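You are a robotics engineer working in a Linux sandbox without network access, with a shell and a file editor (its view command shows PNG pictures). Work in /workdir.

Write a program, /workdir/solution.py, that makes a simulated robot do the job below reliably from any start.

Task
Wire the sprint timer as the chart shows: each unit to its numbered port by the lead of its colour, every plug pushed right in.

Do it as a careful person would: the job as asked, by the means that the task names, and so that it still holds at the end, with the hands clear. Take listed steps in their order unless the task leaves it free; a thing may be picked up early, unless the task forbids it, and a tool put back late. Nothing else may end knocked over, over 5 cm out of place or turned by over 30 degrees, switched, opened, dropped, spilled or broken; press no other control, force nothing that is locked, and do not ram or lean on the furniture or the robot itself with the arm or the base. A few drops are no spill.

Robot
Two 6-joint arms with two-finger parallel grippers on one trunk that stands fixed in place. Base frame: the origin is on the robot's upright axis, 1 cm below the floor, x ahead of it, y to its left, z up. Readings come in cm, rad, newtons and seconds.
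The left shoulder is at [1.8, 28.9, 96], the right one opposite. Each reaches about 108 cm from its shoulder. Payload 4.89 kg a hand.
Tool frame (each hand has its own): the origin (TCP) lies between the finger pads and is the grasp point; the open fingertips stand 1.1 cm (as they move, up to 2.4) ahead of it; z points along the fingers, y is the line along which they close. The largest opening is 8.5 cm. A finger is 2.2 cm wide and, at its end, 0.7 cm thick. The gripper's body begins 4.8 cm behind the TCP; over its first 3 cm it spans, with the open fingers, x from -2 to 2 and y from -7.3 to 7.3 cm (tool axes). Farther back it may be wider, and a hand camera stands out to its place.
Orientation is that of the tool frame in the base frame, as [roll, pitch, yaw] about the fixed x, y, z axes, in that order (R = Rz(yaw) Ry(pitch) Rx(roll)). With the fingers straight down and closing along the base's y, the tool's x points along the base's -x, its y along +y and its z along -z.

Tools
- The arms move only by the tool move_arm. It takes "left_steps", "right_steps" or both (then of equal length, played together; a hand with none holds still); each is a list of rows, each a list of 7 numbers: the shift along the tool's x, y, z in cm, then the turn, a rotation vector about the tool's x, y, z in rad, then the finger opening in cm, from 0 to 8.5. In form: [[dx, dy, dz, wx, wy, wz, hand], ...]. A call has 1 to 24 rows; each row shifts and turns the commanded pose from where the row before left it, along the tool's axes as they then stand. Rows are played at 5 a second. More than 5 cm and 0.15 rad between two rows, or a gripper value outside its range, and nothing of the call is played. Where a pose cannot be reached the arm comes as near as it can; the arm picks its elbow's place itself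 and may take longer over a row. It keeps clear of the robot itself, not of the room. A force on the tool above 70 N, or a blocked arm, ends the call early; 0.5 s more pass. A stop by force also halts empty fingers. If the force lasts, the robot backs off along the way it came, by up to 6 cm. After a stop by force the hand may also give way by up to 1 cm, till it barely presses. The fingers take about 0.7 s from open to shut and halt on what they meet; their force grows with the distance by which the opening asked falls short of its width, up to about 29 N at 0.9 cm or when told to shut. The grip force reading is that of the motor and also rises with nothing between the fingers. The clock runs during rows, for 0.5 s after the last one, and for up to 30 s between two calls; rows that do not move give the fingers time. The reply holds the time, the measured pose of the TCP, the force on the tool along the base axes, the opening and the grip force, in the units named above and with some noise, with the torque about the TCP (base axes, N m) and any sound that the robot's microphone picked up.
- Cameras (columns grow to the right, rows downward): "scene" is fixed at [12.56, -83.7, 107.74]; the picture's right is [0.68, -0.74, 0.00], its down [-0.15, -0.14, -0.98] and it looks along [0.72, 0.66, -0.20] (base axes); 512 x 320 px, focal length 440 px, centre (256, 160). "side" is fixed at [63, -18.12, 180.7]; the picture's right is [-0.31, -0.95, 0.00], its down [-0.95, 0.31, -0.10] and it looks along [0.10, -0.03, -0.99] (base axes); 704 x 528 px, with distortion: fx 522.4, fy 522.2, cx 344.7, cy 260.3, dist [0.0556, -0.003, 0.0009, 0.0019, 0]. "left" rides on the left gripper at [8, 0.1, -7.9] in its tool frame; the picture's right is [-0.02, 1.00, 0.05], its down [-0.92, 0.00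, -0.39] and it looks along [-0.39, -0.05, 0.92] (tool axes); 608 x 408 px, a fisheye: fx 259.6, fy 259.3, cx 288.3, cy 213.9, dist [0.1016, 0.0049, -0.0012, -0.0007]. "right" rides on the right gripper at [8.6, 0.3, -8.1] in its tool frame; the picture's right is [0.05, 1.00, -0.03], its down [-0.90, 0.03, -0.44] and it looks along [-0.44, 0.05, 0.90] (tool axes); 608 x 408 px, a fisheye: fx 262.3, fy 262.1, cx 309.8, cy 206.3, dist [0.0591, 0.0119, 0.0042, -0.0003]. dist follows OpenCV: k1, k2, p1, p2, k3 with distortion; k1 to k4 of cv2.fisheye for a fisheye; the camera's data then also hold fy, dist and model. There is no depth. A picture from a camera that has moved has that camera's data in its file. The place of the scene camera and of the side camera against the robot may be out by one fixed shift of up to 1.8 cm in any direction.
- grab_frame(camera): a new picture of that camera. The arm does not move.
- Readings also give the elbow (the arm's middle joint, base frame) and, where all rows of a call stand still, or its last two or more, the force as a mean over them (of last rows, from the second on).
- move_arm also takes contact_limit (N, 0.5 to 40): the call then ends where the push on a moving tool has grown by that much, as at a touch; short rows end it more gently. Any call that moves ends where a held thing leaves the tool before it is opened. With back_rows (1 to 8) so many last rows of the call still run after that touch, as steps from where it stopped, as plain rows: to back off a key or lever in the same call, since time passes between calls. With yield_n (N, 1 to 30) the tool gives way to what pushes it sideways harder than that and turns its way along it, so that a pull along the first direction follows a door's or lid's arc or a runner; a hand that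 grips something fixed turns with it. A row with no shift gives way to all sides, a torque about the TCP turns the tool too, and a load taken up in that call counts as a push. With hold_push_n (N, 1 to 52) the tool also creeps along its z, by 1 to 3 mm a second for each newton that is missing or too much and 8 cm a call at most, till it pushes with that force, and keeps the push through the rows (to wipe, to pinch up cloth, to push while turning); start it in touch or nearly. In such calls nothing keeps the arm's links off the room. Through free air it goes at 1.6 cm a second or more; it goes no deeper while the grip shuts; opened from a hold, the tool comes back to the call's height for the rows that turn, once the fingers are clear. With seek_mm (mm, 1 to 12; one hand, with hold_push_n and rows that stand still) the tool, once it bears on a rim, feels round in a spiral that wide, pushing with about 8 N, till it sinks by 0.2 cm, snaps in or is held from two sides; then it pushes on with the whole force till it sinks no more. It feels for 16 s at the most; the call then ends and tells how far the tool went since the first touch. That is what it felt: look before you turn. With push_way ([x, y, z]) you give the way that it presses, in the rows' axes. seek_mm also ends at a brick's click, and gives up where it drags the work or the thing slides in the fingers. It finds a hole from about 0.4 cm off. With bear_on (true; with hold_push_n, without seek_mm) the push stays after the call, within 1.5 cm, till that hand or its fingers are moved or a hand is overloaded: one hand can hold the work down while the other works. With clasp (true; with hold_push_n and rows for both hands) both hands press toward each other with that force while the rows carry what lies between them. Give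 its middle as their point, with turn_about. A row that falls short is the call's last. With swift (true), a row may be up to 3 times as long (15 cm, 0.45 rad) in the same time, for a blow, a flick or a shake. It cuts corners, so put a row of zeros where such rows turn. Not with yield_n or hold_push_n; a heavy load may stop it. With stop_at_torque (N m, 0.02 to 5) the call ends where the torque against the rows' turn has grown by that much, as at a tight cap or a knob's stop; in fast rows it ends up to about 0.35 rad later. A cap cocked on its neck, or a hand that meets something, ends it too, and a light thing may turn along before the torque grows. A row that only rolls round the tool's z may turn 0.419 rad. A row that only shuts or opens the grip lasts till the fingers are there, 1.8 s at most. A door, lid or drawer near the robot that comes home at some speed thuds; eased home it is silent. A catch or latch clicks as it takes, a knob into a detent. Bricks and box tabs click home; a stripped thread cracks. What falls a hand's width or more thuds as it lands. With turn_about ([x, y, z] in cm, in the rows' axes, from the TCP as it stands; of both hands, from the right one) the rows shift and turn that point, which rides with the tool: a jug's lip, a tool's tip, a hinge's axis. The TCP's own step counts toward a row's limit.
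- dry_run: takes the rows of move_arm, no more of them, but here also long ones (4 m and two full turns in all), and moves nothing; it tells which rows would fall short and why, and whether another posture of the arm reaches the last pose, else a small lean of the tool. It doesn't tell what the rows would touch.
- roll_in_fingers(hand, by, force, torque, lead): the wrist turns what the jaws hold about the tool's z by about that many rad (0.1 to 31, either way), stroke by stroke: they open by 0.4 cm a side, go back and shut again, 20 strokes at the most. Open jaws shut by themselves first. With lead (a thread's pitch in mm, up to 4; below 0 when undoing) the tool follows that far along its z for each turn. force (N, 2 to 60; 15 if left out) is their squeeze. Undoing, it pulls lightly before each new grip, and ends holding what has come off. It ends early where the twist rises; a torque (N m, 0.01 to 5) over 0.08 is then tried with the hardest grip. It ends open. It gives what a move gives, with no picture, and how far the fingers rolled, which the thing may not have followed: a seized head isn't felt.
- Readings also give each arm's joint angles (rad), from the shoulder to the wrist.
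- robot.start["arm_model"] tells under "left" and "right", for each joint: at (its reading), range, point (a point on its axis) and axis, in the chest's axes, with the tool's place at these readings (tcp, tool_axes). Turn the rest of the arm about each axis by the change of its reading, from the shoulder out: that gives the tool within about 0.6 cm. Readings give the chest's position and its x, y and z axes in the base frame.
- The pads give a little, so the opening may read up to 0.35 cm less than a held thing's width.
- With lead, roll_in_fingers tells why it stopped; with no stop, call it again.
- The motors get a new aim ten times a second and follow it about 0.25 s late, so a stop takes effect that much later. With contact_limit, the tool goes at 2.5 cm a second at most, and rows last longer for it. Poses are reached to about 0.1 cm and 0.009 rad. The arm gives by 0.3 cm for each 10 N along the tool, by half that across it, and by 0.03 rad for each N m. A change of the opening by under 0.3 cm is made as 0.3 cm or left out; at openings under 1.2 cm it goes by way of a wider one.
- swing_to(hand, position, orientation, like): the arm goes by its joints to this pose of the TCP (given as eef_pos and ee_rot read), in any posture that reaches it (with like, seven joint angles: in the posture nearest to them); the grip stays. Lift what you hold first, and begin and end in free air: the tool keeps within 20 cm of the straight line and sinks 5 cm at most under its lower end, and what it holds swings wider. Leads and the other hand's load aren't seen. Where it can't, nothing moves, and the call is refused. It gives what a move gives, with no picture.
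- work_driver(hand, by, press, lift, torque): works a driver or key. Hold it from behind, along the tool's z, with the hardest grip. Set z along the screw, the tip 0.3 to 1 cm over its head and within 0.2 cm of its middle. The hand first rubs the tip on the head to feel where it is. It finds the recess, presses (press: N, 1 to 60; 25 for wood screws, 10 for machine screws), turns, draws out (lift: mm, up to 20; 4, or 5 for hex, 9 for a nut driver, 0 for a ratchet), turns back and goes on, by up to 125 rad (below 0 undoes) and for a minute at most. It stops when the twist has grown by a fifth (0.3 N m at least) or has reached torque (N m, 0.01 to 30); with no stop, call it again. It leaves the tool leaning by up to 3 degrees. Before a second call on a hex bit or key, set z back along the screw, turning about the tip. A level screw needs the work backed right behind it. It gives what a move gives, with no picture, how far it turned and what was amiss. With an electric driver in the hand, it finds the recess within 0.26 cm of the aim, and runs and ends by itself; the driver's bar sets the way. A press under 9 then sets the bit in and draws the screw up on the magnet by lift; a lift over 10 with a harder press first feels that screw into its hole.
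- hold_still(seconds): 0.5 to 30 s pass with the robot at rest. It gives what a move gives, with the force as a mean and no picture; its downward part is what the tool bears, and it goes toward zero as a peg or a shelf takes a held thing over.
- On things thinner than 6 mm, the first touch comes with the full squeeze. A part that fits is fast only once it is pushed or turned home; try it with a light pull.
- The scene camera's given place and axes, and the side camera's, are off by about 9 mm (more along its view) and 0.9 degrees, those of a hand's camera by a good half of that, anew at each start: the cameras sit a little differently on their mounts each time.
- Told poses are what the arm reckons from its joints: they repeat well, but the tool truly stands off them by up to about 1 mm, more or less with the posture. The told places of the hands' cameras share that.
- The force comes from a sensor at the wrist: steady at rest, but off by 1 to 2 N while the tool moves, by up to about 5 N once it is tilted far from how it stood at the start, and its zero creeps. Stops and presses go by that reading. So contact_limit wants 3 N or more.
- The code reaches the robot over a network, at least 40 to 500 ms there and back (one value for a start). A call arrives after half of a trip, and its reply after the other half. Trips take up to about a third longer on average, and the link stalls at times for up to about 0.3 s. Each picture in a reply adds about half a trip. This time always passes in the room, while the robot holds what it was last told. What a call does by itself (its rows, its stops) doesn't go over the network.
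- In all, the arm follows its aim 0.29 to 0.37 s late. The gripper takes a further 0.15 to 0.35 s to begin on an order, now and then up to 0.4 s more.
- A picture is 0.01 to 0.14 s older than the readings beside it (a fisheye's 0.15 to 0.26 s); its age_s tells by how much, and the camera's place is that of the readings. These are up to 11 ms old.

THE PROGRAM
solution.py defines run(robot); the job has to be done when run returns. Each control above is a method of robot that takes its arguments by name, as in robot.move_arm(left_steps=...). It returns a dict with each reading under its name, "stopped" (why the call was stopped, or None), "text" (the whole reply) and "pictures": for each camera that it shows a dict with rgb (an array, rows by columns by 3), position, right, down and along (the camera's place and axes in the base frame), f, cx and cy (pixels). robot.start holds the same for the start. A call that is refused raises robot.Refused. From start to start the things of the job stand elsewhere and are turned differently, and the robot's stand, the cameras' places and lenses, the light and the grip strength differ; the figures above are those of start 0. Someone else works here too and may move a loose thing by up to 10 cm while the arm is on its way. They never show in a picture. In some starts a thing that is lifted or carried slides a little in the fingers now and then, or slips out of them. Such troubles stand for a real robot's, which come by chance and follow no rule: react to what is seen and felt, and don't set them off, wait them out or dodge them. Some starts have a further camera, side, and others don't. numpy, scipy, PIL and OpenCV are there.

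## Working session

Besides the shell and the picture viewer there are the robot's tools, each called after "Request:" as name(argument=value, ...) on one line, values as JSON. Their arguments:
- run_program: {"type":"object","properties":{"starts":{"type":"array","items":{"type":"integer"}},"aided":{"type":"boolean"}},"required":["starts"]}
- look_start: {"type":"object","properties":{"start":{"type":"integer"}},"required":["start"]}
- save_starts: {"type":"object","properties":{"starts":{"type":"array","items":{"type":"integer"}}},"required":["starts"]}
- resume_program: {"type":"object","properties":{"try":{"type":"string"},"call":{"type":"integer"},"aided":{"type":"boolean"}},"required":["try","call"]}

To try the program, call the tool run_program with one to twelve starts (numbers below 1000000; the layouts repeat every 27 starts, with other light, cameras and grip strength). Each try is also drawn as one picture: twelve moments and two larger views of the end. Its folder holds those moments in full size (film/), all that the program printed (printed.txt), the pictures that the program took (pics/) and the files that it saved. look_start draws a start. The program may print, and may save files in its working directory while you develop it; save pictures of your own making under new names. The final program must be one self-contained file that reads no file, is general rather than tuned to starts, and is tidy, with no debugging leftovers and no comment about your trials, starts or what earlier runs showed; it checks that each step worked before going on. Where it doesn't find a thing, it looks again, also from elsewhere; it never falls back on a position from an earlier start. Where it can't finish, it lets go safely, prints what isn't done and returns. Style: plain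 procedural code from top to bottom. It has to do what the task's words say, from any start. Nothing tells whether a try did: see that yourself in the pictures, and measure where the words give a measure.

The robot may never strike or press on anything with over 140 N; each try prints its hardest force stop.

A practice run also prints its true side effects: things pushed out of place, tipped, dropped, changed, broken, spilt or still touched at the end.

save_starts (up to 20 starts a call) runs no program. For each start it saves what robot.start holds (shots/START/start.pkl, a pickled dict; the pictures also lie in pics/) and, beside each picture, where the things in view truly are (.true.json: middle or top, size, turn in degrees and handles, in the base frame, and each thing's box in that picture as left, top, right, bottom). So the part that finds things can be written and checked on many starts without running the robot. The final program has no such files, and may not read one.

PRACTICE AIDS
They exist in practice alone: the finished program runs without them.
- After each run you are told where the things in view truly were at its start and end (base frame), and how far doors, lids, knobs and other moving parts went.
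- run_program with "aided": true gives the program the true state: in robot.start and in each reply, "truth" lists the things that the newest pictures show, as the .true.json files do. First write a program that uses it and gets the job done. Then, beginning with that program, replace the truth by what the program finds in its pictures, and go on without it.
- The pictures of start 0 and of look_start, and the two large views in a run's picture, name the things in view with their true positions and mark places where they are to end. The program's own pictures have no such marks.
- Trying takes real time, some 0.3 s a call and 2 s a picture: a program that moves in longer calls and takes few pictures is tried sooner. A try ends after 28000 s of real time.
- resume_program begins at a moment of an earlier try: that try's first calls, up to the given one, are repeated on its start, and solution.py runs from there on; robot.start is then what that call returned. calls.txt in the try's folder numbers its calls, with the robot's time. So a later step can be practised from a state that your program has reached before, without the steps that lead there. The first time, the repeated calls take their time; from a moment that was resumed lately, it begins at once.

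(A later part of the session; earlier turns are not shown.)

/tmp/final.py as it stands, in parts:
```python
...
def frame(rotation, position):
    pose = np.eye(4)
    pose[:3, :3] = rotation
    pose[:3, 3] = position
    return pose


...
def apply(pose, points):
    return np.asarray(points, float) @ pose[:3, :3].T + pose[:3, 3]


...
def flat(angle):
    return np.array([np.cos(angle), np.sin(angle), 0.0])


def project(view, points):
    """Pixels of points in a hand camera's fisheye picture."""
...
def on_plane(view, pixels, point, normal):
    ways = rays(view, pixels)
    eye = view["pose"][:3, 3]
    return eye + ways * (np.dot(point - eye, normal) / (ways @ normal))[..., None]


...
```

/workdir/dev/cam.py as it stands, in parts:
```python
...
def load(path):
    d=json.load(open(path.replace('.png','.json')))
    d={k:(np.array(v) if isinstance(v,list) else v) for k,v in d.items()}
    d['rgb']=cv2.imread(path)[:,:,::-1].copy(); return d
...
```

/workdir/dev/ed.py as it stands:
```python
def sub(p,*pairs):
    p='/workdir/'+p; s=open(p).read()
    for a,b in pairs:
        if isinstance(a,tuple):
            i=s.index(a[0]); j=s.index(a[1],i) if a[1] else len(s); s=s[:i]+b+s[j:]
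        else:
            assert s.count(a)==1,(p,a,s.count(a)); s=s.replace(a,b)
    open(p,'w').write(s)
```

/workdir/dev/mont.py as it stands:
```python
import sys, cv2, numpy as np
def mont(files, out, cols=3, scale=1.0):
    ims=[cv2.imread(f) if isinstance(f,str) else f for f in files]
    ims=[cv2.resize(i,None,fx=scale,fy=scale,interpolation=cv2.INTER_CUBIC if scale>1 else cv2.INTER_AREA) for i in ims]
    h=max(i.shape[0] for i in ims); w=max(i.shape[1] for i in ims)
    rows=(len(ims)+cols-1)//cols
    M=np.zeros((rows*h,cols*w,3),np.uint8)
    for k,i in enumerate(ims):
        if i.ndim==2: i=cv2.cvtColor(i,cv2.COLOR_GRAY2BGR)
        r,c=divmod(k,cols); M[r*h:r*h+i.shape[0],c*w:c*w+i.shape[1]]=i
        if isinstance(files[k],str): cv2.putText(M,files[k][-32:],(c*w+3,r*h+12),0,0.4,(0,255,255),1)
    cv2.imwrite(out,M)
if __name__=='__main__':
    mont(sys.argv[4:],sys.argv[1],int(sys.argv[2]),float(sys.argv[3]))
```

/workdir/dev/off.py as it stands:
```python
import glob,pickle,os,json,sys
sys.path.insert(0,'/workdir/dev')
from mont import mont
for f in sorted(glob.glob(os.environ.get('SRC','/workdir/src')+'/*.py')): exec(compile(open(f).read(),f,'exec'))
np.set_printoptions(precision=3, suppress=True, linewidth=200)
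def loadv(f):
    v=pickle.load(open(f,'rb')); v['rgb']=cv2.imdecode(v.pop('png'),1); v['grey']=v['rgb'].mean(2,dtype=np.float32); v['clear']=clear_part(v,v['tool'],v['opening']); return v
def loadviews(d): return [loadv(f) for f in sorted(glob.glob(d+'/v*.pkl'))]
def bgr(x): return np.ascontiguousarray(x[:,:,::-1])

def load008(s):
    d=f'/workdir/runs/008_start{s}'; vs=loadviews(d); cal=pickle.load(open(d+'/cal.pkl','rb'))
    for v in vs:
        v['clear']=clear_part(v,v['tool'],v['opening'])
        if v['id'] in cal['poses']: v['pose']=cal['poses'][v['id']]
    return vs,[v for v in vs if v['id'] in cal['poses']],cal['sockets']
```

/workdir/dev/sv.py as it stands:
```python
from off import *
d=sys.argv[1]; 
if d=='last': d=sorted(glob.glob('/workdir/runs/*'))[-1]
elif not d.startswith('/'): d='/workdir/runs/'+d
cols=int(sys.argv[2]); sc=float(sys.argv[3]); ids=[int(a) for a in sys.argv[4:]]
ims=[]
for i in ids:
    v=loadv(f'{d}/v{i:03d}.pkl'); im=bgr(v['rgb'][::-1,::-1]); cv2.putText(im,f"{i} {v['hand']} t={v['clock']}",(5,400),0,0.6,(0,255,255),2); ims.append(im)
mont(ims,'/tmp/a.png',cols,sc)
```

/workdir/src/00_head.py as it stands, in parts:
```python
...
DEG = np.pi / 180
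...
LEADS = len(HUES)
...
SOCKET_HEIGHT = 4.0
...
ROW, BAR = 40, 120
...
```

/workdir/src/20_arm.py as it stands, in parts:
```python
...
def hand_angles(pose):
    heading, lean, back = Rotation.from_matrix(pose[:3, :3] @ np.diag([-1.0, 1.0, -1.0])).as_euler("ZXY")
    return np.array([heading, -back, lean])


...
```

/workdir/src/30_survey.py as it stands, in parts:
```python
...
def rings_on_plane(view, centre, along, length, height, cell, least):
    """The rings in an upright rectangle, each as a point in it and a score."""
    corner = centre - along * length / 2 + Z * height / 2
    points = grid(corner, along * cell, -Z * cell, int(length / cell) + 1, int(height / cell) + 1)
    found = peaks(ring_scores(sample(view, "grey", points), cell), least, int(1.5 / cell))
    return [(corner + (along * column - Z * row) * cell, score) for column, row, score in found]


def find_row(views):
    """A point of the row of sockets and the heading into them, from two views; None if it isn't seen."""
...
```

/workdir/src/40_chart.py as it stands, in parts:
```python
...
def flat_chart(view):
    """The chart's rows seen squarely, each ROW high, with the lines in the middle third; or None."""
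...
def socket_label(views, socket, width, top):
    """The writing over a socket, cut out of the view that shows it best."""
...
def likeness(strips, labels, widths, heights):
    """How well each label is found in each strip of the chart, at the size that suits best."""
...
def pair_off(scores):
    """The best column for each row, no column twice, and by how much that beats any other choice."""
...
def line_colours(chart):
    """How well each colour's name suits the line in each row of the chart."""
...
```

View /tmp/b.png

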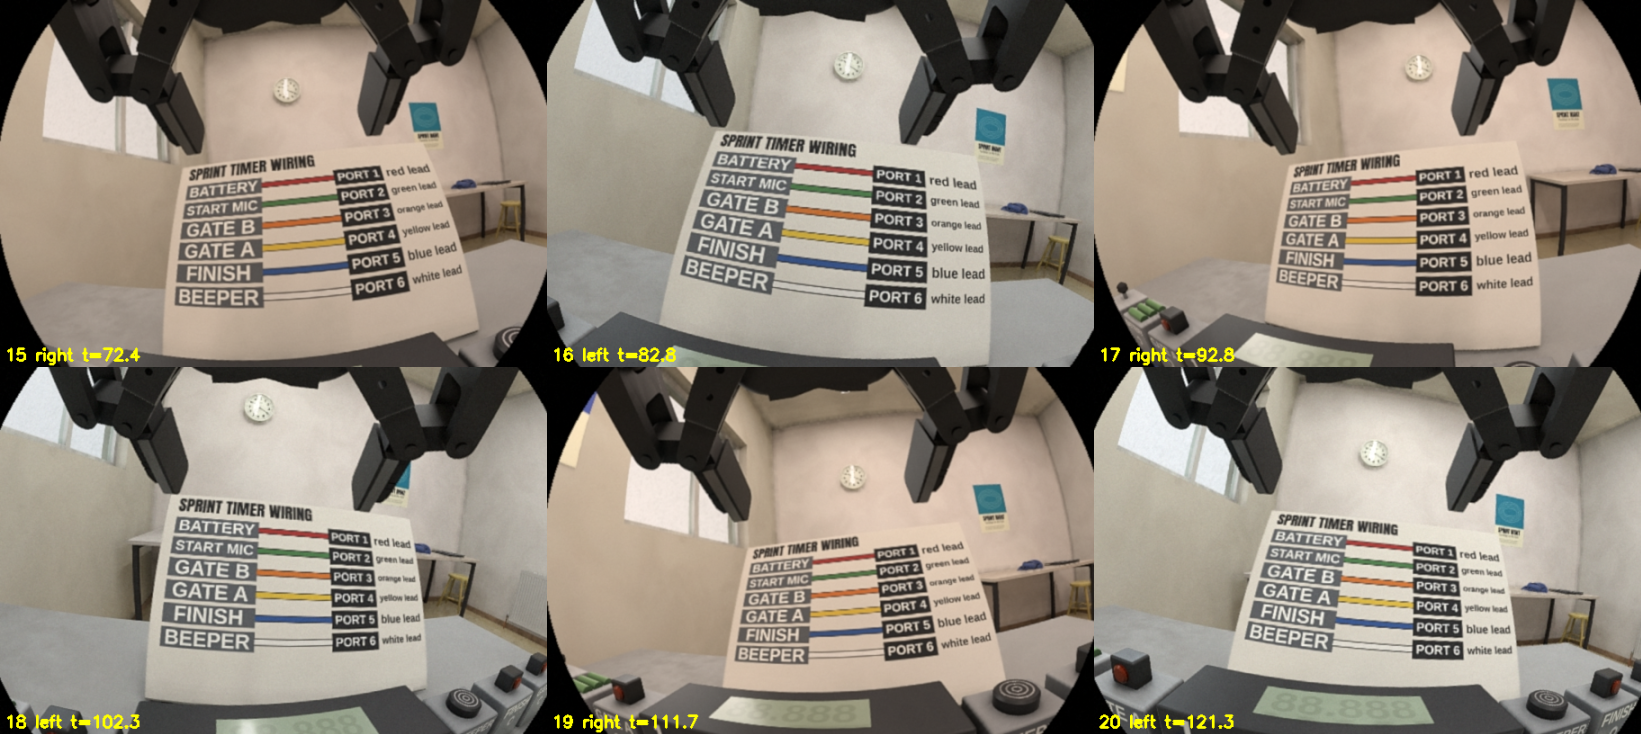

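View /tmp/a.png

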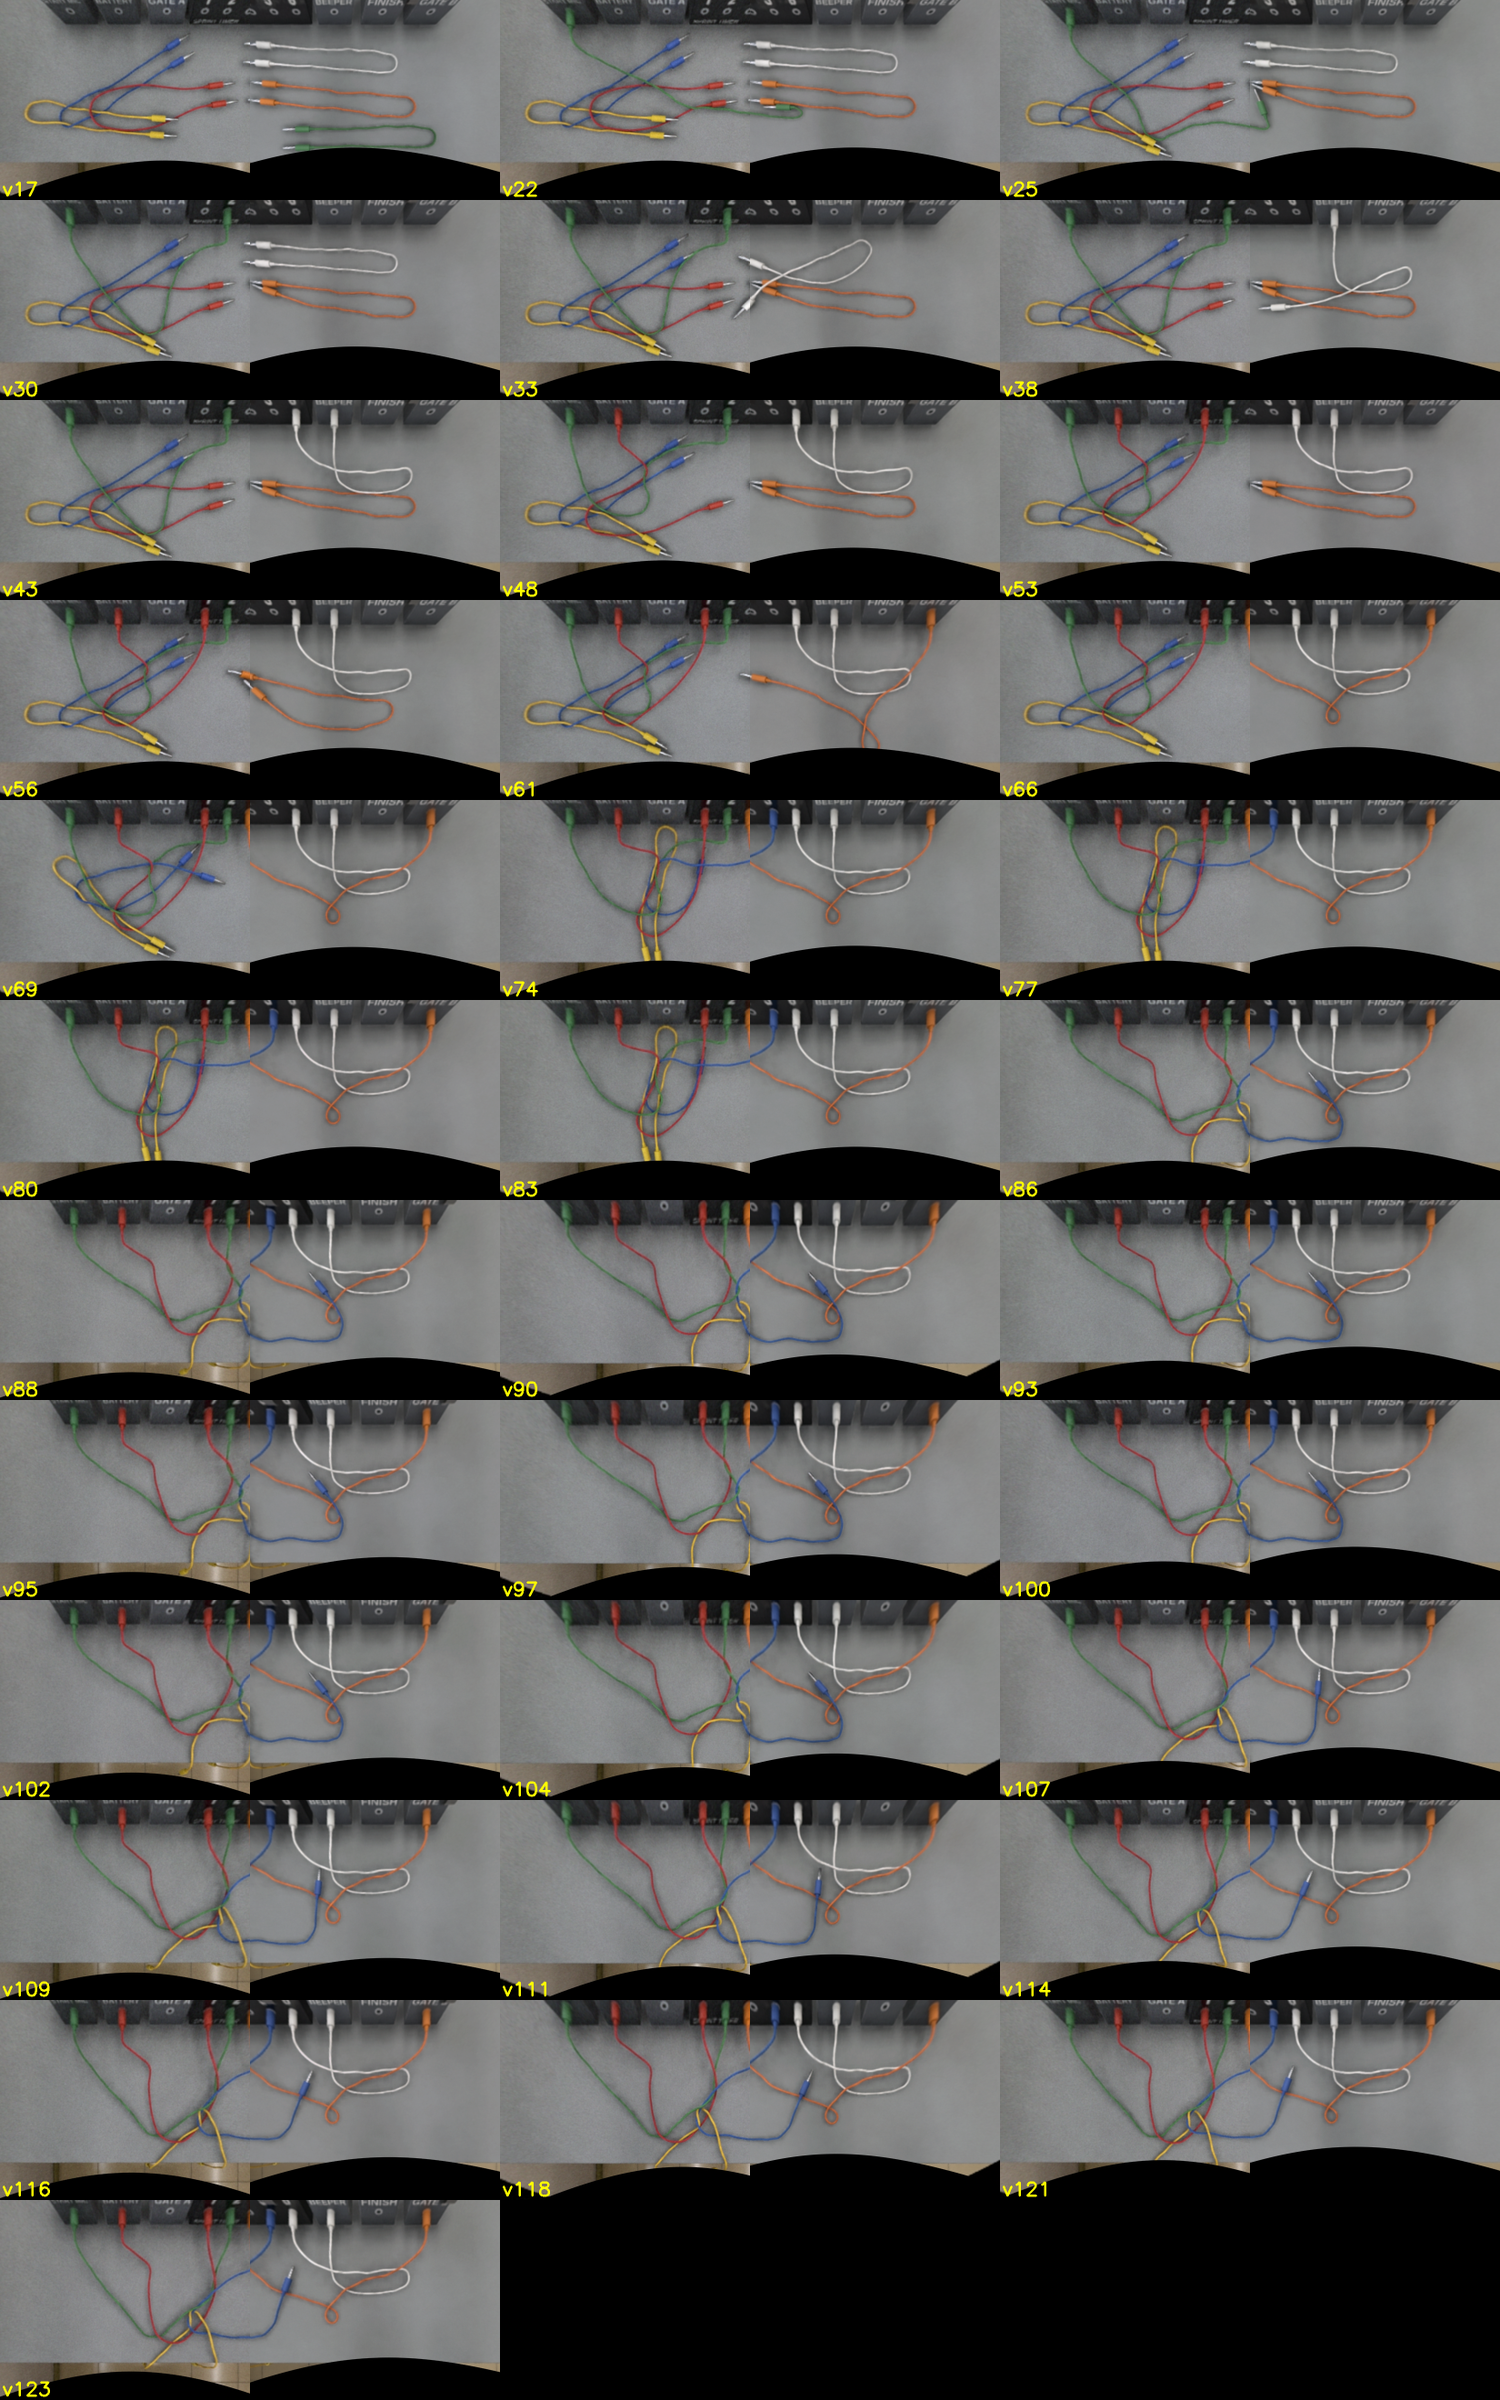

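```bash
cd /workdir/dev && cat > t43.py <<'E'
from off import *
run=sys.argv[1]
vs=loadviews('../runs/'+run); sv=[v for v in vs if v['by']=='survey']; cv=[v for v in vs if v['by']=='read_chart']
sockets=cv[0]['job']['sockets']; print(sockets)
for v in sv:
    j=cv[0]['job']; v['pose']=j['to_bench'][v['hand']]@v['told']@j['mount'][v['hand']]
order = np.argsort(np.abs(sockets[:, 1]))
ports, units = order[:LEADS], order[LEADS:]
names = [socket_label(sv, sockets[index], 7.2, 3.0) for index in units]
numbers = [socket_label(sv, sockets[index], 1.8, 4.05) for index in ports]
ims=[]
for v in cv:
    chart=flat_chart(v)
    if chart is None: print(v['id'],None); continue
    grey = chart.mean(3, dtype=np.float32)
    ev=[line_colours(chart),likeness(grey[:, :, :int(1.3 * BAR)], names, range(122, 144, 3), (27, 30, 33)),likeness(grey[:, :, int(2.7 * BAR):3 * BAR], numbers, (13, 15, 17), (19, 21, 23))]
    print(v['id'],[pair_off(e) for e in ev]); ims.append(bgr(chart.reshape(-1,chart.shape[2],3)))
print(ev[1]);print(ev[2])
a=np.hstack(names); b=np.hstack(numbers); im=np.zeros((a.shape[0]+b.shape[0],a.shape[1])); im[:a.shape[0]]=a; im[a.shape[0]:,:b.shape[1]]=b
cv2.imwrite('/tmp/a.png',cv2.resize(im,None,fx=1.5,fy=1.5))
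E
python t43.py 029_start234
```

```text
[[  0.    -34.931   4.   ]
 [  0.    -25.434   4.   ]
 [  0.    -15.926   4.   ]
 [  0.     -8.411   4.   ]
 [  0.     -4.029   4.   ]
 [  0.      0.36    4.   ]
 [  0.      4.762   4.   ]
 [  0.      9.157   4.   ]
 [  0.      9.157   4.   ]
 [  0.     13.573   4.   ]
 [  0.     21.066   4.   ]
 [  0.     30.568   4.   ]]
15 [(array([0, 3, 1, 2, 4, 5]), np.float64(0.1462627040238651)), (array([4, 0, 5, 2, 3, 1]), np.float64(0.0640544667840004)), (array([4, 5, 2, 0, 1, 3]), np.float64(9.506940841674805e-05))]
16 [(array([0, 3, 1, 2, 4, 5]), np.float64(0.15021253609875274)), (array([4, 0, 5, 2, 3, 1]), np.float64(0.04092266410589218)), (array([4, 5, 2, 0, 1, 3]), np.float64(8.535385131835938e-05))]
17 [(array([0, 3, 1, 2, 4, 5]), np.float64(0.1452127635719993)), (array([4, 0, 5, 2, 3, 1]), np.float64(0.05311894416809082)), (array([4, 5, 2, 0, 1, 3]), np.float64(1.3768672943115234e-05))]
18 [(array([0, 3, 1, 2, 4, 5]), np.float64(0.15101104045905966)), (array([4, 0, 5, 2, 3, 1]), np.float64(0.07249630242586136)), (array([4, 5, 2, 0, 1, 3]), np.float64(8.600950241088867e-05))]
19 [(array([0, 3, 1, 2, 4, 5]), np.float64(0.13933637424274004)), (array([4, 0, 5, 2, 3, 1]), np.float64(0.17002472281455994)), (array([4, 5, 2, 0, 1, 3]), np.float64(4.3272972106933594e-05))]
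20 [(array([0, 3, 1, 2, 4, 5]), np.float64(0.1479692267184607)), (array([4, 0, 5, 2, 3, 1]), np.float64(0.06064256280660629)), (array([4, 5, 2, 0, 1, 3]), np.float64(8.26716423034668e-05))]
21 [(array([0, 3, 1, 2, 4, 5]), np.float64(0.14624031448219288)), (array([4, 0, 5, 2, 3, 1]), np.float64(0.12449409812688828)), (array([4, 5, 2, 0, 1, 3]), np.float64(4.011392593383789e-05))]
22 [(array([0, 3, 1, 2, 4, 5]), np.float64(0.15253092875447471)), (array([4, 0, 5, 2, 3, 1]), np.float64(0.07963933050632477)), (array([4, 5, 2, 0, 1, 3]), np.float64(3.0517578125e-05))]
[[0.172 0.565 0.37  0.294 0.941 0.421]
 [0.097 0.433 0.288 0.263 0.53  0.323]
 [0.226 0.272 0.842 0.254 0.413 0.958]
 [0.239 0.287 0.96  0.23  0.395 0.823]
 [0.163 0.401 0.309 0.408 0.377 0.314]
 [0.146 0.895 0.343 0.348 0.466 0.367]]
[[0.816 0.79  0.829 0.757 0.821 0.821]
 [0.789 0.717 0.85  0.724 0.92  0.92 ]
 [0.837 0.828 0.926 0.811 0.811 0.811]
 [0.898 0.623 0.683 0.718 0.557 0.557]
 [0.806 0.905 0.774 0.888 0.679 0.679]
 [0.877 0.812 0.713 0.926 0.597 0.597]][ WARN:0@4.701] global loadsave.cpp:1063 imwrite_ Unsupported depth image for selected encoder is fallbacked to CV_8U.
```

View /tmp/a.png

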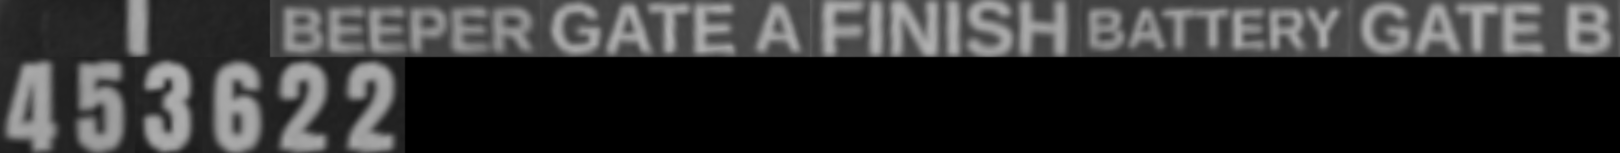

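```bash
cd /workdir/dev && cat ../src/30_survey.py; grep look ../runs/029_start234/log.txt | head -14
```

```text
# ---------------------------------------------------------------- finding the bench

def coloured_pixels(view):
    rgb = cv2.GaussianBlur(view["rgb"], (0, 0), 0.7)
    ratio = np.log((rgb + 12.0) / (cv2.medianBlur(rgb, 31) + 12.0))
    red = ratio[..., 0] - ratio[..., 1:].mean(2)
    green = 0.866 * (ratio[..., 1] - ratio[..., 2])
    rows, columns = np.nonzero((np.hypot(red, green) > 0.4) & (np.ptp(rgb, axis=2) > 20))
    return np.stack([columns, rows], 1), np.degrees(np.arctan2(green, red))[rows, columns]


def find_leads(views):
    """The rough middle of the leads: where two views of their colours fall together."""
    seen = [coloured_pixels(view) for view in views]
    lowest = min(view["pose"][2, 3] for view in views)
    bins = (np.arange(20.0, 121), np.arange(-90.0, 91), [-180, -60, 12, 35, 80, 180])
    best, middle = 0.15, None
    for height in np.arange(lowest - 65, lowest - 20, 0.5):
        maps = []
        for view, (pixels, hues) in zip(views, seen):
            counts = np.histogramdd(np.c_[on_plane(view, pixels, height * Z, Z)[:, :2], hues], bins)[0]
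            maps.append(ndimage.gaussian_filter((counts > 0).astype(float), (0.8, 0.8, 0)))
        both = (maps[0] * maps[1]).sum(2)
        score = both.sum() / np.sqrt((maps[0] ** 2).sum() * (maps[1] ** 2).sum() + 1.0)
        if score > best and both.max() > 0.05:
            spans = [np.percentile(edges[cells], [5, 95]) for edges, cells in zip(bins, np.nonzero(both > 0.05))]
            best, middle = score, np.r_[np.mean(spans, 1), height]
    return middle


def ring_scores(picture, cell):
    """How much each place of a rectified picture looks like a socket's ring."""
    half = int(round(1.15 / cell))
    radius = np.hypot(*np.mgrid[-half:half + 1, -half:half + 1]) * cell
    ring = np.clip((radius - RING_RADII[0]) / 0.2 + 0.5, 0, 1) * np.clip((RING_RADII[1] - radius) / 0.2 + 0.5, 0, 1)
    score = cv2.matchTemplate(picture, ring.astype(np.float32), cv2.TM_CCOEFF_NORMED)
    inside = cv2.erode(picture, np.ones((2 * half - 1,) * 2, np.uint8)) > 0
    return np.pad(score, half) * inside


def rings_on_plane(view, centre, along, length, height, cell, least):
    """The rings in an upright rectangle, each as a point in it and a score."""
    corner = centre - along * length / 2 + Z * height / 2
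    points = grid(corner, along * cell, -Z * cell, int(length / cell) + 1, int(height / cell) + 1)
    found = peaks(ring_scores(sample(view, "grey", points), cell), least, int(1.5 / cell))
    return [(corner + (along * column - Z * row) * cell, score) for column, row, score in found]


def find_row(views):
    """A point of the row of sockets and the heading into them, from two views; None if it isn't seen."""
    spots = []
    for view in views:
        found = []
        for heading, distance in itertools.product(np.array([-20, 0, 20]) * DEG, (6, 12, 19, 27)):
            found += rings_on_plane(view, flat(heading) * distance + SOCKET_HEIGHT * Z,
                                    flat(heading - np.pi / 2), 120, 24, 0.15, 0.55)
        pixels = np.zeros((0, 2))
        for point, _ in sorted(found, key=lambda ring: -ring[1]):
            pixel = project(view, point)
            if not (np.linalg.norm(pixels - pixel, axis=1) < 6).any():
                pixels = np.vstack([pixels, pixel])
        if len(pixels) < 5:
            return None
        spots.append(pixels[:20])
    best, row = 3.5, None
    for heading, distance in itertools.product(np.arange(-40, 40.1) * DEG, np.arange(0, 35, 0.5)):
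        ahead = flat(heading)
        one, other = (on_plane(view, pixels, ahead * distance, ahead) for view, pixels in zip(views, spots))
        agreement = np.exp(-((one[:, None] - other) ** 2).sum(2).min(1) / 5)
        level = np.exp(-(one[:, None, 2] - one[:, 2]) ** 2 / 2) * agreement
        weights = level[level.sum(1).argmax()]
        if weights.sum() > best:
            best, row = weights.sum(), (weights @ one / weights.sum(), heading)
    return row


def go_near(job, hand, position, heading, tilt):
    """Travel to a pose for looking, drawn back or pushed out till the arm reaches it."""
    for extra in (0, -4, 4, -8, 8, -12, -16):
        pose = hand_pose(position + extra * X, heading * DEG, (tilt - 1.7 * max(extra, 0)) * DEG)
        if (extra <= 0 or position[2] > 20) and solve_arm(job, hand, pose) is not None:
            return travel(job, hand, pose)
    return False


def park(job, hand):
    """Take a hand out of the other's way and out of the leads' reach."""
    if abs(job["aim"][hand][1, 3]) < PARKING[1] - 1 or job["aim"][hand][2, 3] < PARKING[2] - 1:
        job["opening"][hand] = WIDE_OPEN
        if go_near(job, hand, PARKING * [1, SIDE[hand], 1], 0, 0):
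            job["near_cords"].discard(hand)


def find_table(job):
    """The rough middle of the leads on the table, in the base frame; None if they aren't seen."""
    middle = find_leads([make_view(job["robot"].start["pictures"][hand], hand) for hand in HANDS])
    for tilt in (15, 30):
        if middle is None:
            for hand in HANDS:
                move(job, hand, hand_pose(job["aim"][hand][:3, 3] + 4 * Z, 0, tilt * DEG))
            middle = find_leads([look(job, hand) for hand in HANDS])
    if middle is not None:
        middle[1] = np.mean([middle[1]] + [job["aim"][hand][1, 3] for hand in HANDS])
    return middle


def find_bench(job, ahead, aside, height):
    """Move the frame to the foot of the row of sockets; gives their places along it, or None."""
    for hand in sorted(HANDS, key=lambda hand: job["aim"][hand][2, 3]):
        go_near(job, hand, np.array([ahead, aside * SIDE[hand], height]), 0, 40)
    views = [look(job, hand) for hand in HANDS]
    row = find_row(views)
    if row is None:
        return None
    point, along, places = row[0], flat(row[1] + np.pi / 2), []
    rings = [ring for view in views for ring in rings_on_plane(view, point, along, 130, 5, 0.1, 0.68)]
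    for ring, _ in sorted(rings, key=lambda ring: -ring[1]):
        if all(abs((ring - point) @ along - place) > 3 for place in places):
            places.append((ring - point) @ along)
    if len(places) < 2 * LEADS:
        return None
    places = np.sort(places[:2 * LEADS])
    origin = frame(Rotation.from_rotvec(row[1] * Z).as_matrix(), point + along * np.median(places) - SOCKET_HEIGHT * Z)
    for hand in HANDS:
        change_frame(job, hand, origin)
    return places - np.median(places)


def ring_pixel(view, point, reach):
    """Where the picture shows the ring that is expected at a point, if it shows it well."""
    sight = point - view["pose"][:3, 3]
    if unit(sight)[0] < 0.55 or np.linalg.norm(sight) > 42:
        return None
    found = rings_on_plane(view, point, -Y, 2.4 + 2 * reach, 2.4 + 2 * reach, 0.05, 0.72)
    return project(view, found[0][0]) if found else None


def calibrate(job, views, places):
    """Fit the cameras' mounts, the bench frame and the sockets to the rings seen. None if they don't fit."""

    def unpack(values):
        mounts, origins = {}, {}
        for hand, part in zip(HANDS, values[:12].reshape(2, 6)):
            mounts[hand] = frame(Rotation.from_rotvec(part[3:] * DEG).as_matrix(), part[:3])
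            origins[hand] = frame(Rotation.from_rotvec(values[17] * DEG * Z).as_matrix(),
                                  values[15] * X + values[16] * Z + 0.02 * SIDE[hand] * values[12:15])
        for view in views:
            hand = view["hand"]
            view["pose"] = np.linalg.solve(origins[hand], job["to_bench"][hand] @ view["told"] @ mounts[hand])
        return mounts, origins, np.outer(values[18:], Y) + SOCKET_HEIGHT * Z

    def misses(values):
        sockets = unpack(values)[2]
        return np.concatenate([(project(view, sockets[indices]) - pixels).ravel()
                               for view, indices, pixels in seen] + [0.5 * values[:15], 0.1 * (values[18:] - places)])

    values = np.r_[np.zeros(18), places]
    spacing = np.sort(np.abs(places - places[:, None]))[:, 1]
    for reaches in (0.38 * spacing, 0.38 * spacing, np.full(len(places), 0.5)):
        sockets, seen = unpack(values)[2], []
        for view in views:
            pixels = [ring_pixel(view, socket, reach) for socket, reach in zip(sockets, reaches)]
            indices = [index for index, pixel in enumerate(pixels) if pixel is not None]
            if indices:
                seen.append((view, indices, np.array([pixels[index] for index in indices])))
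        fit = least_squares(misses, values, loss="soft_l1", f_scale=0.7)
        values = fit.x
    fewest = min(sum(view["hand"] == hand for view, _, _ in seen) for hand in HANDS)
    found = {index for _, indices, _ in seen for index in indices}
    if fewest < 4 or len(found) < len(places) or np.abs(fit.fun).mean() > 0.6:
        return None
    job["mount"], origins, sockets = unpack(values)
    for hand in HANDS:
        change_frame(job, hand, origins[hand])
    return sockets


def survey(job):
    """Find the row and look at it from several sides with each hand. Gives the sockets and the views."""
    middle = find_table(job)
    for attempt, standpoint in enumerate(SEARCH_PLACES if middle is not None else ()):
        for hand in HANDS:
            change_frame(job, hand, job["to_bench"][hand] @ frame(np.eye(3), middle))
        places, views = find_bench(job, *standpoint), []
        if places is None:
            continue
        for hand in HANDS:
            park(job, OTHER[hand])
            for x, y, z, heading, tilt in SURVEY_POSES:
                go_near(job, hand, np.array([x, (y + attempt) * SIDE[hand], z]), heading * SIDE[hand], tilt)
                views.append(look(job, hand))
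        sockets = calibrate(job, views, places)
        if sockets is not None:
            return sockets, views
    return None, []
   look 1 left find_bench 6.5
   look 2 right find_bench 8.0
   look 3 left survey 15.8
   look 4 left survey 19.7
   look 5 left survey 24.4
   look 6 left survey 30.1
   look 7 left survey 34.5
   look 8 left survey 37.6
   look 9 right survey 45.7
   look 10 right survey 49.6
   look 11 right survey 54.2
   look 12 right survey 59.9
   look 13 right survey 64.3
   look 14 right survey 67.4
```

```bash
cd /workdir/dev && cat > t44.py <<'E'
from off import *
import multiprocessing as mp
def one(d):
    views=[loadv(f'{d}/v{i:03d}.pkl') for i in (1,2)]
    if views[0].get('by')!='find_bench': return d+' skip'
    row=find_row(views)
    if row is None: return d+' norow'
    point, along, places = row[0], flat(row[1] + np.pi / 2), []
    s=d[8:]
    each=[sorted(((r-point)@along,r[2]-point[2],sc) for r,sc in rings_on_plane(view, point, along, 130, 5, 0.1, 0.68)) for view in views]
    if len(sys.argv)>1:
        for e in each: s+='\n   '+' '.join(f'{a:.1f}/{z:.1f}/{c:.2f}' for a,z,c in e)
    else:
        a,b=(np.array([x[0] for x in e]) for e in each); dd=(a[:,None]-b); dd=dd[np.abs(dd)<2.2]
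        s+=f' {len(a)} {len(b)} {np.round(dd,1)}'
    return s
if __name__=='__main__':
    ds=['../runs/'+sys.argv[1]] if len(sys.argv)>1 else sorted(glob.glob('../runs/01[3457]_*')+glob.glob('../runs/029*'))
    with mp.Pool(2) as P: print('\n'.join(P.map(one,ds)))
E
python t44.py 029_start234; time python t44.py; python sv.py 029_start234 2 1.3 1 2
```

```text
029_start234
   
   -38.2/-0.7/0.83 -30.0/-0.7/0.80 -21.8/-0.6/0.77 -15.3/-0.6/0.80 -11.5/-0.5/0.76 -7.8/-0.5/0.77 -4.0/-0.5/0.78 -0.3/-0.5/0.78 3.4/-0.5/0.78 9.7/-0.4/0.81 17.6/-0.3/0.80 25.5/-0.3/0.74
../runs/013_start7 skip
014_start15 12 11 [-0.3 -0.3 -0.2 -0.2 -0.1 -0.1 -0.1 -0.   0.   0.1  0.2]
014_start17 12 12 [ 0.   0.1  0.1  0.1  0.1  0.1  0.1  0.1  0.   0.  -0.  -0.1]
014_start18 11 12 [-0.5 -0.3 -0.2 -0.2 -0.1 -0.   0.   0.1  0.2  0.4  0.5]
014_start19 12 12 [ 0.2  0.3  0.4  0.4  0.4  0.4  0.4  0.3  0.2  0.1 -0.1 -0.4]
014_start21 12 12 [-0.4 -0.4 -0.3 -0.2 -0.2 -0.2 -0.1 -0.1 -0.1 -0.   0.1  0.1]
014_start24 13 14 [ 1.3 -1.9  1.1  0.7  0.3  0.1 -0.  -0.1 -0.1 -0.2 -0.1 -0.1  0.1  0.4]
014_start25 12 12 [0.3 0.3 0.2 0.2 0.2 0.2 0.2 0.3 0.3 0.3 0.4 0.6]
014_start26 12 13 [ 0.6  0.6  0.5  0.4  0.3  0.2  0.1 -0.1 -0.2 -0.5 -1.  -1.4]
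015_start28 10 10 [-0.5 -0.2 -0.1  0.   0.2  0.3  0.4  0.6]
015_start29 11 12 [ 0.7  0.5  0.4  0.4  0.3  0.2  0.2  0.1  0.  -0.  -0.1]
015_start30 12 11 [-0.1 -0.1 -0.2 -0.2 -0.3 -0.3 -0.4 -0.4 -0.4 -0.4]
015_start34 12 12 [ 0.5  0.3  0.2  0.2  0.1  0.1  0.1  0.   0.  -0.  -0.1 -0.2]
015_start36 12 12 [ 0.4  0.2  0.1 -0.  -0.1 -0.1 -0.  -0.  -0.   0.1  0.3  0.5]
015_start43 12 10 [-0.2 -0.   0.1  0.2  0.2  0.2  0.2  0.2  0.2  0.2]
015_start44 10 13 [0.3 0.2 0.2 0.1 0.1 0.1 0.1 0.2 0.3 0.4]
015_start47 10 12 [-0.2 -0.3 -0.3 -0.3 -0.3 -0.3 -0.2 -0.1  0.2  0.5]
015_start50 12 11 [-0.3 -0.2 -0.1 -0.   0.   0.1  0.1  0.1  0.1  0.1  0.2]
015_start54 10 12 [ 0.1  0.  -0.  -0.1 -0.1 -0.1 -0.2 -0.2 -0.3 -0.4]
017_start103 12 10 [-1.  -0.6 -0.4 -0.2 -0.1 -0.   0.1  0.1  0.2  0.3]
017_start114 12 12 [ 0.3  0.2  0.1  0.1  0.1  0.   0.   0.  -0.  -0.  -0.  -0. ]
029_start216 11 11 [-0.4 -0.2 -0.1 -0.1 -0.   0.1  0.1  0.2  0.3  0.4  0.6]
029_start217 10 12 [0.3 0.2 0.1 0.1 0.1 0.  0.  0.1 0.2 0.3]
029_start218 11 12 [0.3 0.2 0.2 0.1 0.1 0.1 0.1 0.1 0.2 0.3 0.5]
029_start220 12 11 [-1.1 -0.8 -0.5 -0.3 -0.2 -0.1  0.1  0.2  0.3  0.5  0.8]
029_start224 10 12 [-0.3 -0.2 -0.2 -0.2 -0.2 -0.2 -0.1 -0.1 -0.1 -0.2]
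029_start226 12 11 [ 0.3  0.4  0.4  0.4  0.3  0.3  0.2  0.1 -0.  -0.3 -0.6]
029_start227 12 12 [ 0.8  0.7  0.6  0.4  0.3  0.2  0.1  0.  -0.1 -0.3 -0.6 -0.9]
029_start228 12 12 [ 0.   0.1  0.1  0.1  0.1  0.1  0.  -0.  -0.1 -0.2 -0.5 -0.8]
029_start229 12 12 [-0.4 -0.3 -0.2 -0.1 -0.   0.   0.   0.1  0.1  0.2  0.2  0.3]
029_start230 11 12 [ 0.3  0.  -0.1 -0.1 -0.2 -0.2 -0.2 -0.3 -0.3 -0.2 -0.2]
029_start231 11 12 [ 0.6  0.4  0.2  0.2  0.1  0.  -0.1 -0.1 -0.3 -0.4 -0.5]
029_start234 0 12 []
real	0m16.957s
user	0m28.734s
sys	0m2.682s
```

View /tmp/a.png

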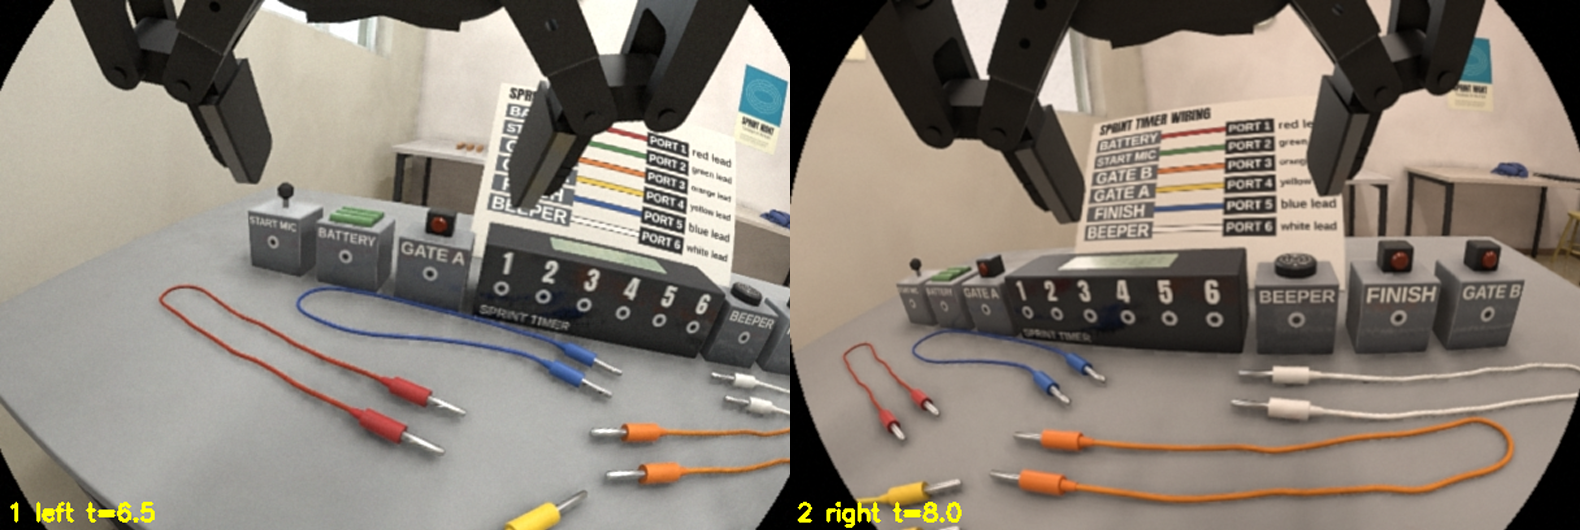

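```bash
cd /workdir/dev && cat > t45.py <<'E'
from off import *
def spots_of(views):
    spots = []
    for view in views:
        found = []
        for heading, distance in itertools.product(np.array([-20, 0, 20]) * DEG, (6, 12, 19, 27)):
            found += rings_on_plane(view, flat(heading) * distance + SOCKET_HEIGHT * Z, flat(heading - np.pi / 2), 120, 24, 0.15, 0.55)
        pixels = np.zeros((0, 2))
        for point, _ in sorted(found, key=lambda ring: -ring[1]):
            pixel = project(view, point)
            if not (np.linalg.norm(pixels - pixel, axis=1) < 6).any():
                pixels = np.vstack([pixels, pixel])
        spots.append(pixels[:20])
    return spots
if __name__=='__main__':
    d='../runs/029_start234'; views=[loadv(f'{d}/v{i:03d}.pkl') for i in (1,2)]; fin=loadv(d+'/v020.pkl')['job']
    spots=spots_of(views); print([len(s) for s in spots], find_row(views))
    T=views[0]['to_bench']@np.linalg.inv(fin['to_bench']['left']); print(T, fin['mount'])
    for v,s in zip(views,spots):
        p=apply(np.linalg.inv(T),on_plane(v,s,T[:3,3],T[:3,0])); print(np.round(p[np.argsort(p[:,1]),1:].T,1))
        print(v['tool'][:3,3],hand_angles(v['tool'])/DEG)
E
python t45.py; head -8 ../runs/029_start234/log.txt | cut -c1-200
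```

```text
[20, 20] (array([13.443, -1.784,  8.228]), np.float64(-0.22689280275926285))
[[ 0.973  0.232  0.    15.005]
 [-0.232  0.973  0.    -8.203]
 [ 0.     0.     1.     1.301]
 [ 0.     0.     0.     1.   ]] {'left': array([[ 1.   , -0.003,  0.004, -0.326],
       [ 0.003,  1.   ,  0.01 ,  0.431],
       [-0.004, -0.01 ,  1.   , -0.426],
       [ 0.   ,  0.   ,  0.   ,  1.   ]]), 'right': array([[ 1.   ,  0.002,  0.001,  0.281],
       [-0.002,  1.   ,  0.002, -0.529],
       [-0.001, -0.002,  1.   , -0.691],
       [ 0.   ,  0.   ,  0.   ,  1.   ]])}
[[-15.9 -13.   -8.4  -8.3  -8.3  -4.   -3.9   0.4   0.5   4.8   5.    9.3   9.3  13.6  14.7  21.1  23.8  30.6  33.5  40.1]
 [  3.3   5.6   3.2   6.5   5.6   3.2   5.7   3.2   6.    3.2   5.9   6.5   3.1   3.1   0.3   3.1   5.4   3.    5.3   3. ]]
[-3.01  16.023 20.03 ] [ 0.262 39.878 -0.07 ]
[[-37.  -34.5 -31.8 -25.2 -24.6 -18.7 -16.  -13.8 -13.3  -8.8  -8.8  -4.6  -4.5  -0.3   3.9   8.2  12.4  19.6  28.7  37.8]
 [  6.9   4.7   6.9   4.7  10.    7.1   4.7  13.    6.9   4.7   7.    4.7   7.1   4.7   4.7   4.8   4.8   4.8   4.8   4.9]]
[ -3.06  -15.987  19.99 ] [ 0.09  39.992 -0.07 ]
   mv r ok travel  miss=0.06 t=2.8 p=[-3.06, -15.99, 19.99] a=[0.1, 40.0, -0.1] F=[3.0, -0.6, -4.1] w=8.5 g=0.1  
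   mv l ok travel  miss=0.06 t=5.3 p=[-3.02, 16.01, 20.04] a=[0.3, 39.9, -0.1] F=[-0.1, 0.2, -0.3] w=8.5 g=0.1  
   look 1 left find_bench 6.5
   look 2 right find_bench 8.0
   mv r ok travel  miss=0.08 t=12.5 p=[-20.02, -51.96, 30.06] a=[0.2, -0.0, 0.0] F=[0.6, -0.3, -0.8] w=8.5 g=0.1  
   mv l ok travel  miss=0.06 t=14.6 p=[-5.99, 28.02, 12.05] a=[-0.1, 34.9, -0.1] F=[0.0, -0.5, -0.5] w=8.5 g=0.0  
   look 3 left survey 15.8
   mv l ok travel  miss=0.05 t=18.5 p=[-10.04, 18.02, 9.97] a=[0.0, -0.1, 0.0] F=[0.3, 0.6, -0.1] w=8.5 g=0.0  
```

```bash
cd /workdir/dev && python - <<'E'
from ed import sub
sub('src/30_survey.py',('''        agreement = np.exp(-((one[:, None] - other) ** 2).sum(2).min(1) / 5)
        level = np.exp(-(one[:, None, 2] - one[:, 2]) ** 2 / 2) * agreement
        weights = level[level.sum(1).argmax()]
        if weights.sum() > best:
            best, row = weights.sum(), (weights @ one / weights.sum(), heading)
''','''        level = np.exp(-(one[:, None, 2] - one[:, 2]) ** 2)
        for rise in np.outer(np.arange(-3, 3.1, 0.75), Z):
            weights = level * np.exp(-cdist(one + rise, other).min(1) ** 2 / 2)
            weights = weights[weights.sum(1).argmax()]
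            if weights.sum() > best:
                best, row = weights.sum(), (weights @ one / weights.sum() + rise / 2, heading)
'''),
('''    if fewest < 4 or len(found) < len(places) or np.abs(fit.fun).mean() > 0.6:''','''    if fewest < 4 or len(found) < len(places) or np.diff(values[18:]).min() < 2 or np.abs(fit.fun).mean() > 0.6:'''))
E
cat > t46.py <<'E'
from off import *
import multiprocessing as mp
TRUE=np.array([-37.5,-28,-18.5,-11,-6.6,-2.2,2.2,6.6,11,18.5,28,37.5])
def one(a):
    d,k=a; rng=np.random.default_rng(k*1000+int(d.split('start')[1]))
    views=[loadv(f'{d}/v{i:03d}.pkl') for i in (1,2)]; fin=pickle.load(open(d+'/v020.pkl','rb'))['job']
    T=views[0]['to_bench']@np.linalg.inv(fin['to_bench']['left'])
    if '234' in d: T=T@frame(np.eye(3),2.57*Y)
    if k:
        for v in views: v['pose']=v['to_bench']@v['told']@fin['mount'][v['hand']]@frame(Rotation.from_rotvec(rng.normal(size=3)*0.5*DEG).as_matrix(),rng.normal(size=3)*[0.4,0.4,0.6])
    row=find_row(views)
    if row is None: return 'norow',d,k
    point, along, places = row[0], flat(row[1] + np.pi / 2), []
    rings = [ring for view in views for ring in rings_on_plane(view, point, along, 130, float(os.environ.get('H',5)), 0.1, 0.68)]
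    for ring, _ in sorted(rings, key=lambda ring: -ring[1]):
        if all(abs((ring - point) @ along - place) > 3 for place in places): places.append((ring - point) @ along)
    e=apply(np.linalg.inv(T),point)
    if abs(e[0])>2.5: return 'plane',d,k
    if len(places)<12: return 'few',d,k
    places=np.sort(places[:12]); ys=apply(np.linalg.inv(T),point+places[:,None]*along)[:,1]
    sp=np.sort(np.abs(TRUE-TRUE[:,None]))[:,1]
    return ('ok' if (np.abs(ys-TRUE)<0.38*sp).all() else 'wrong'),d,k
if __name__=='__main__':
    import collections
    ds=sorted(glob.glob('../runs/01[457]_*')+glob.glob('../runs/029*'))
    if len(sys.argv)>1:
        m=np.array([np.r_[M[:3,3],Rotation.from_matrix(M[:3,:3]).as_rotvec()/DEG] for d in ds for M in pickle.load(open(d+'/v020.pkl','rb'))['job']['mount'].values()]); print(m.std(0),np.abs(m).max(0))
    with mp.Pool(2) as P: R=P.map(one,list(itertools.product(ds,range(8))))
    print(collections.Counter(r[0] for r in R if r[2]==0),collections.Counter(r[0] for r in R if r[2])); print([(r[0],r[1][-4:],r[2]) for r in R if r[0]!='ok'])
E
time SRC=/workdir/old/src028 python t46.py 1; time python t46.py
```

```text
[0.321 0.342 0.66  0.338 0.328 0.324] [0.959 1.053 1.829 0.834 0.902 0.814]
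Counter({'ok': 30, 'few': 1, 'plane': 1}) Counter({'ok': 180, 'plane': 39, 'wrong': 3, 'few': 2})
[('plane', 'rt18', 4), ('plane', 'rt18', 7), ('plane', 'rt19', 3), ('plane', 'rt21', 3), ('plane', 'rt24', 1), ('plane', 'rt24', 7), ('plane', 'rt25', 4), ('plane', 'rt28', 1), ('plane', 'rt28', 3), ('plane', 'rt28', 5), ('plane', 'rt30', 1), ('wrong', 'rt30', 2), ('plane', 'rt30', 6), ('plane', 'rt36', 1), ('wrong', 'rt36', 4), ('plane', 'rt43', 2), ('plane', 'rt43', 5), ('plane', 'rt44', 2), ('plane', 'rt44', 4), ('plane', 'rt44', 6), ('plane', 'rt44', 7), ('plane', 'rt47', 2), ('plane', 'rt54', 4), ('few', 'rt54', 5), ('plane', 't103', 1), ('plane', 't103', 5), ('plane', 't103', 6), ('wrong', 't103', 7), ('plane', 't114', 5), ('plane', 't114', 6), ('few', 't216', 0), ('few', 't216', 1), ('plane', 't216', 3), ('plane', 't216', 4), ('plane', 't216', 6), ('plane', 't218', 5), ('plane', 't220', 7), ('plane', 't224', 2), ('plane', 't224', 7), ('plane', 't226', 2), ('plane', 't227', 3), ('plane', 't227', 6), ('plane', 't229', 4), ('plane', 't231', 3), ('plane', 't234', 0), ('plane', 't234', 1)]
Counter({'ok': 32}) Counter({'ok': 211, 'wrong': 5, 'plane': 4, 'few': 4})
[('plane', 'rt17', 3), ('plane', 'rt25', 5), ('wrong', 'rt28', 1), ('wrong', 'rt30', 2), ('wrong', 'rt36', 4), ('few', 'rt44', 2), ('few', 'rt44', 4), ('few', 'rt54', 4), ('wrong', 't103', 7), ('plane', 't216', 3), ('few', 't218', 5), ('wrong', 't220', 7), ('plane', 't226', 2)]
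real	2m7.901s
user	3m49.338s
sys	0m21.428s

real	3m20.144s
user	6m13.934s
sys	0m21.574s
```

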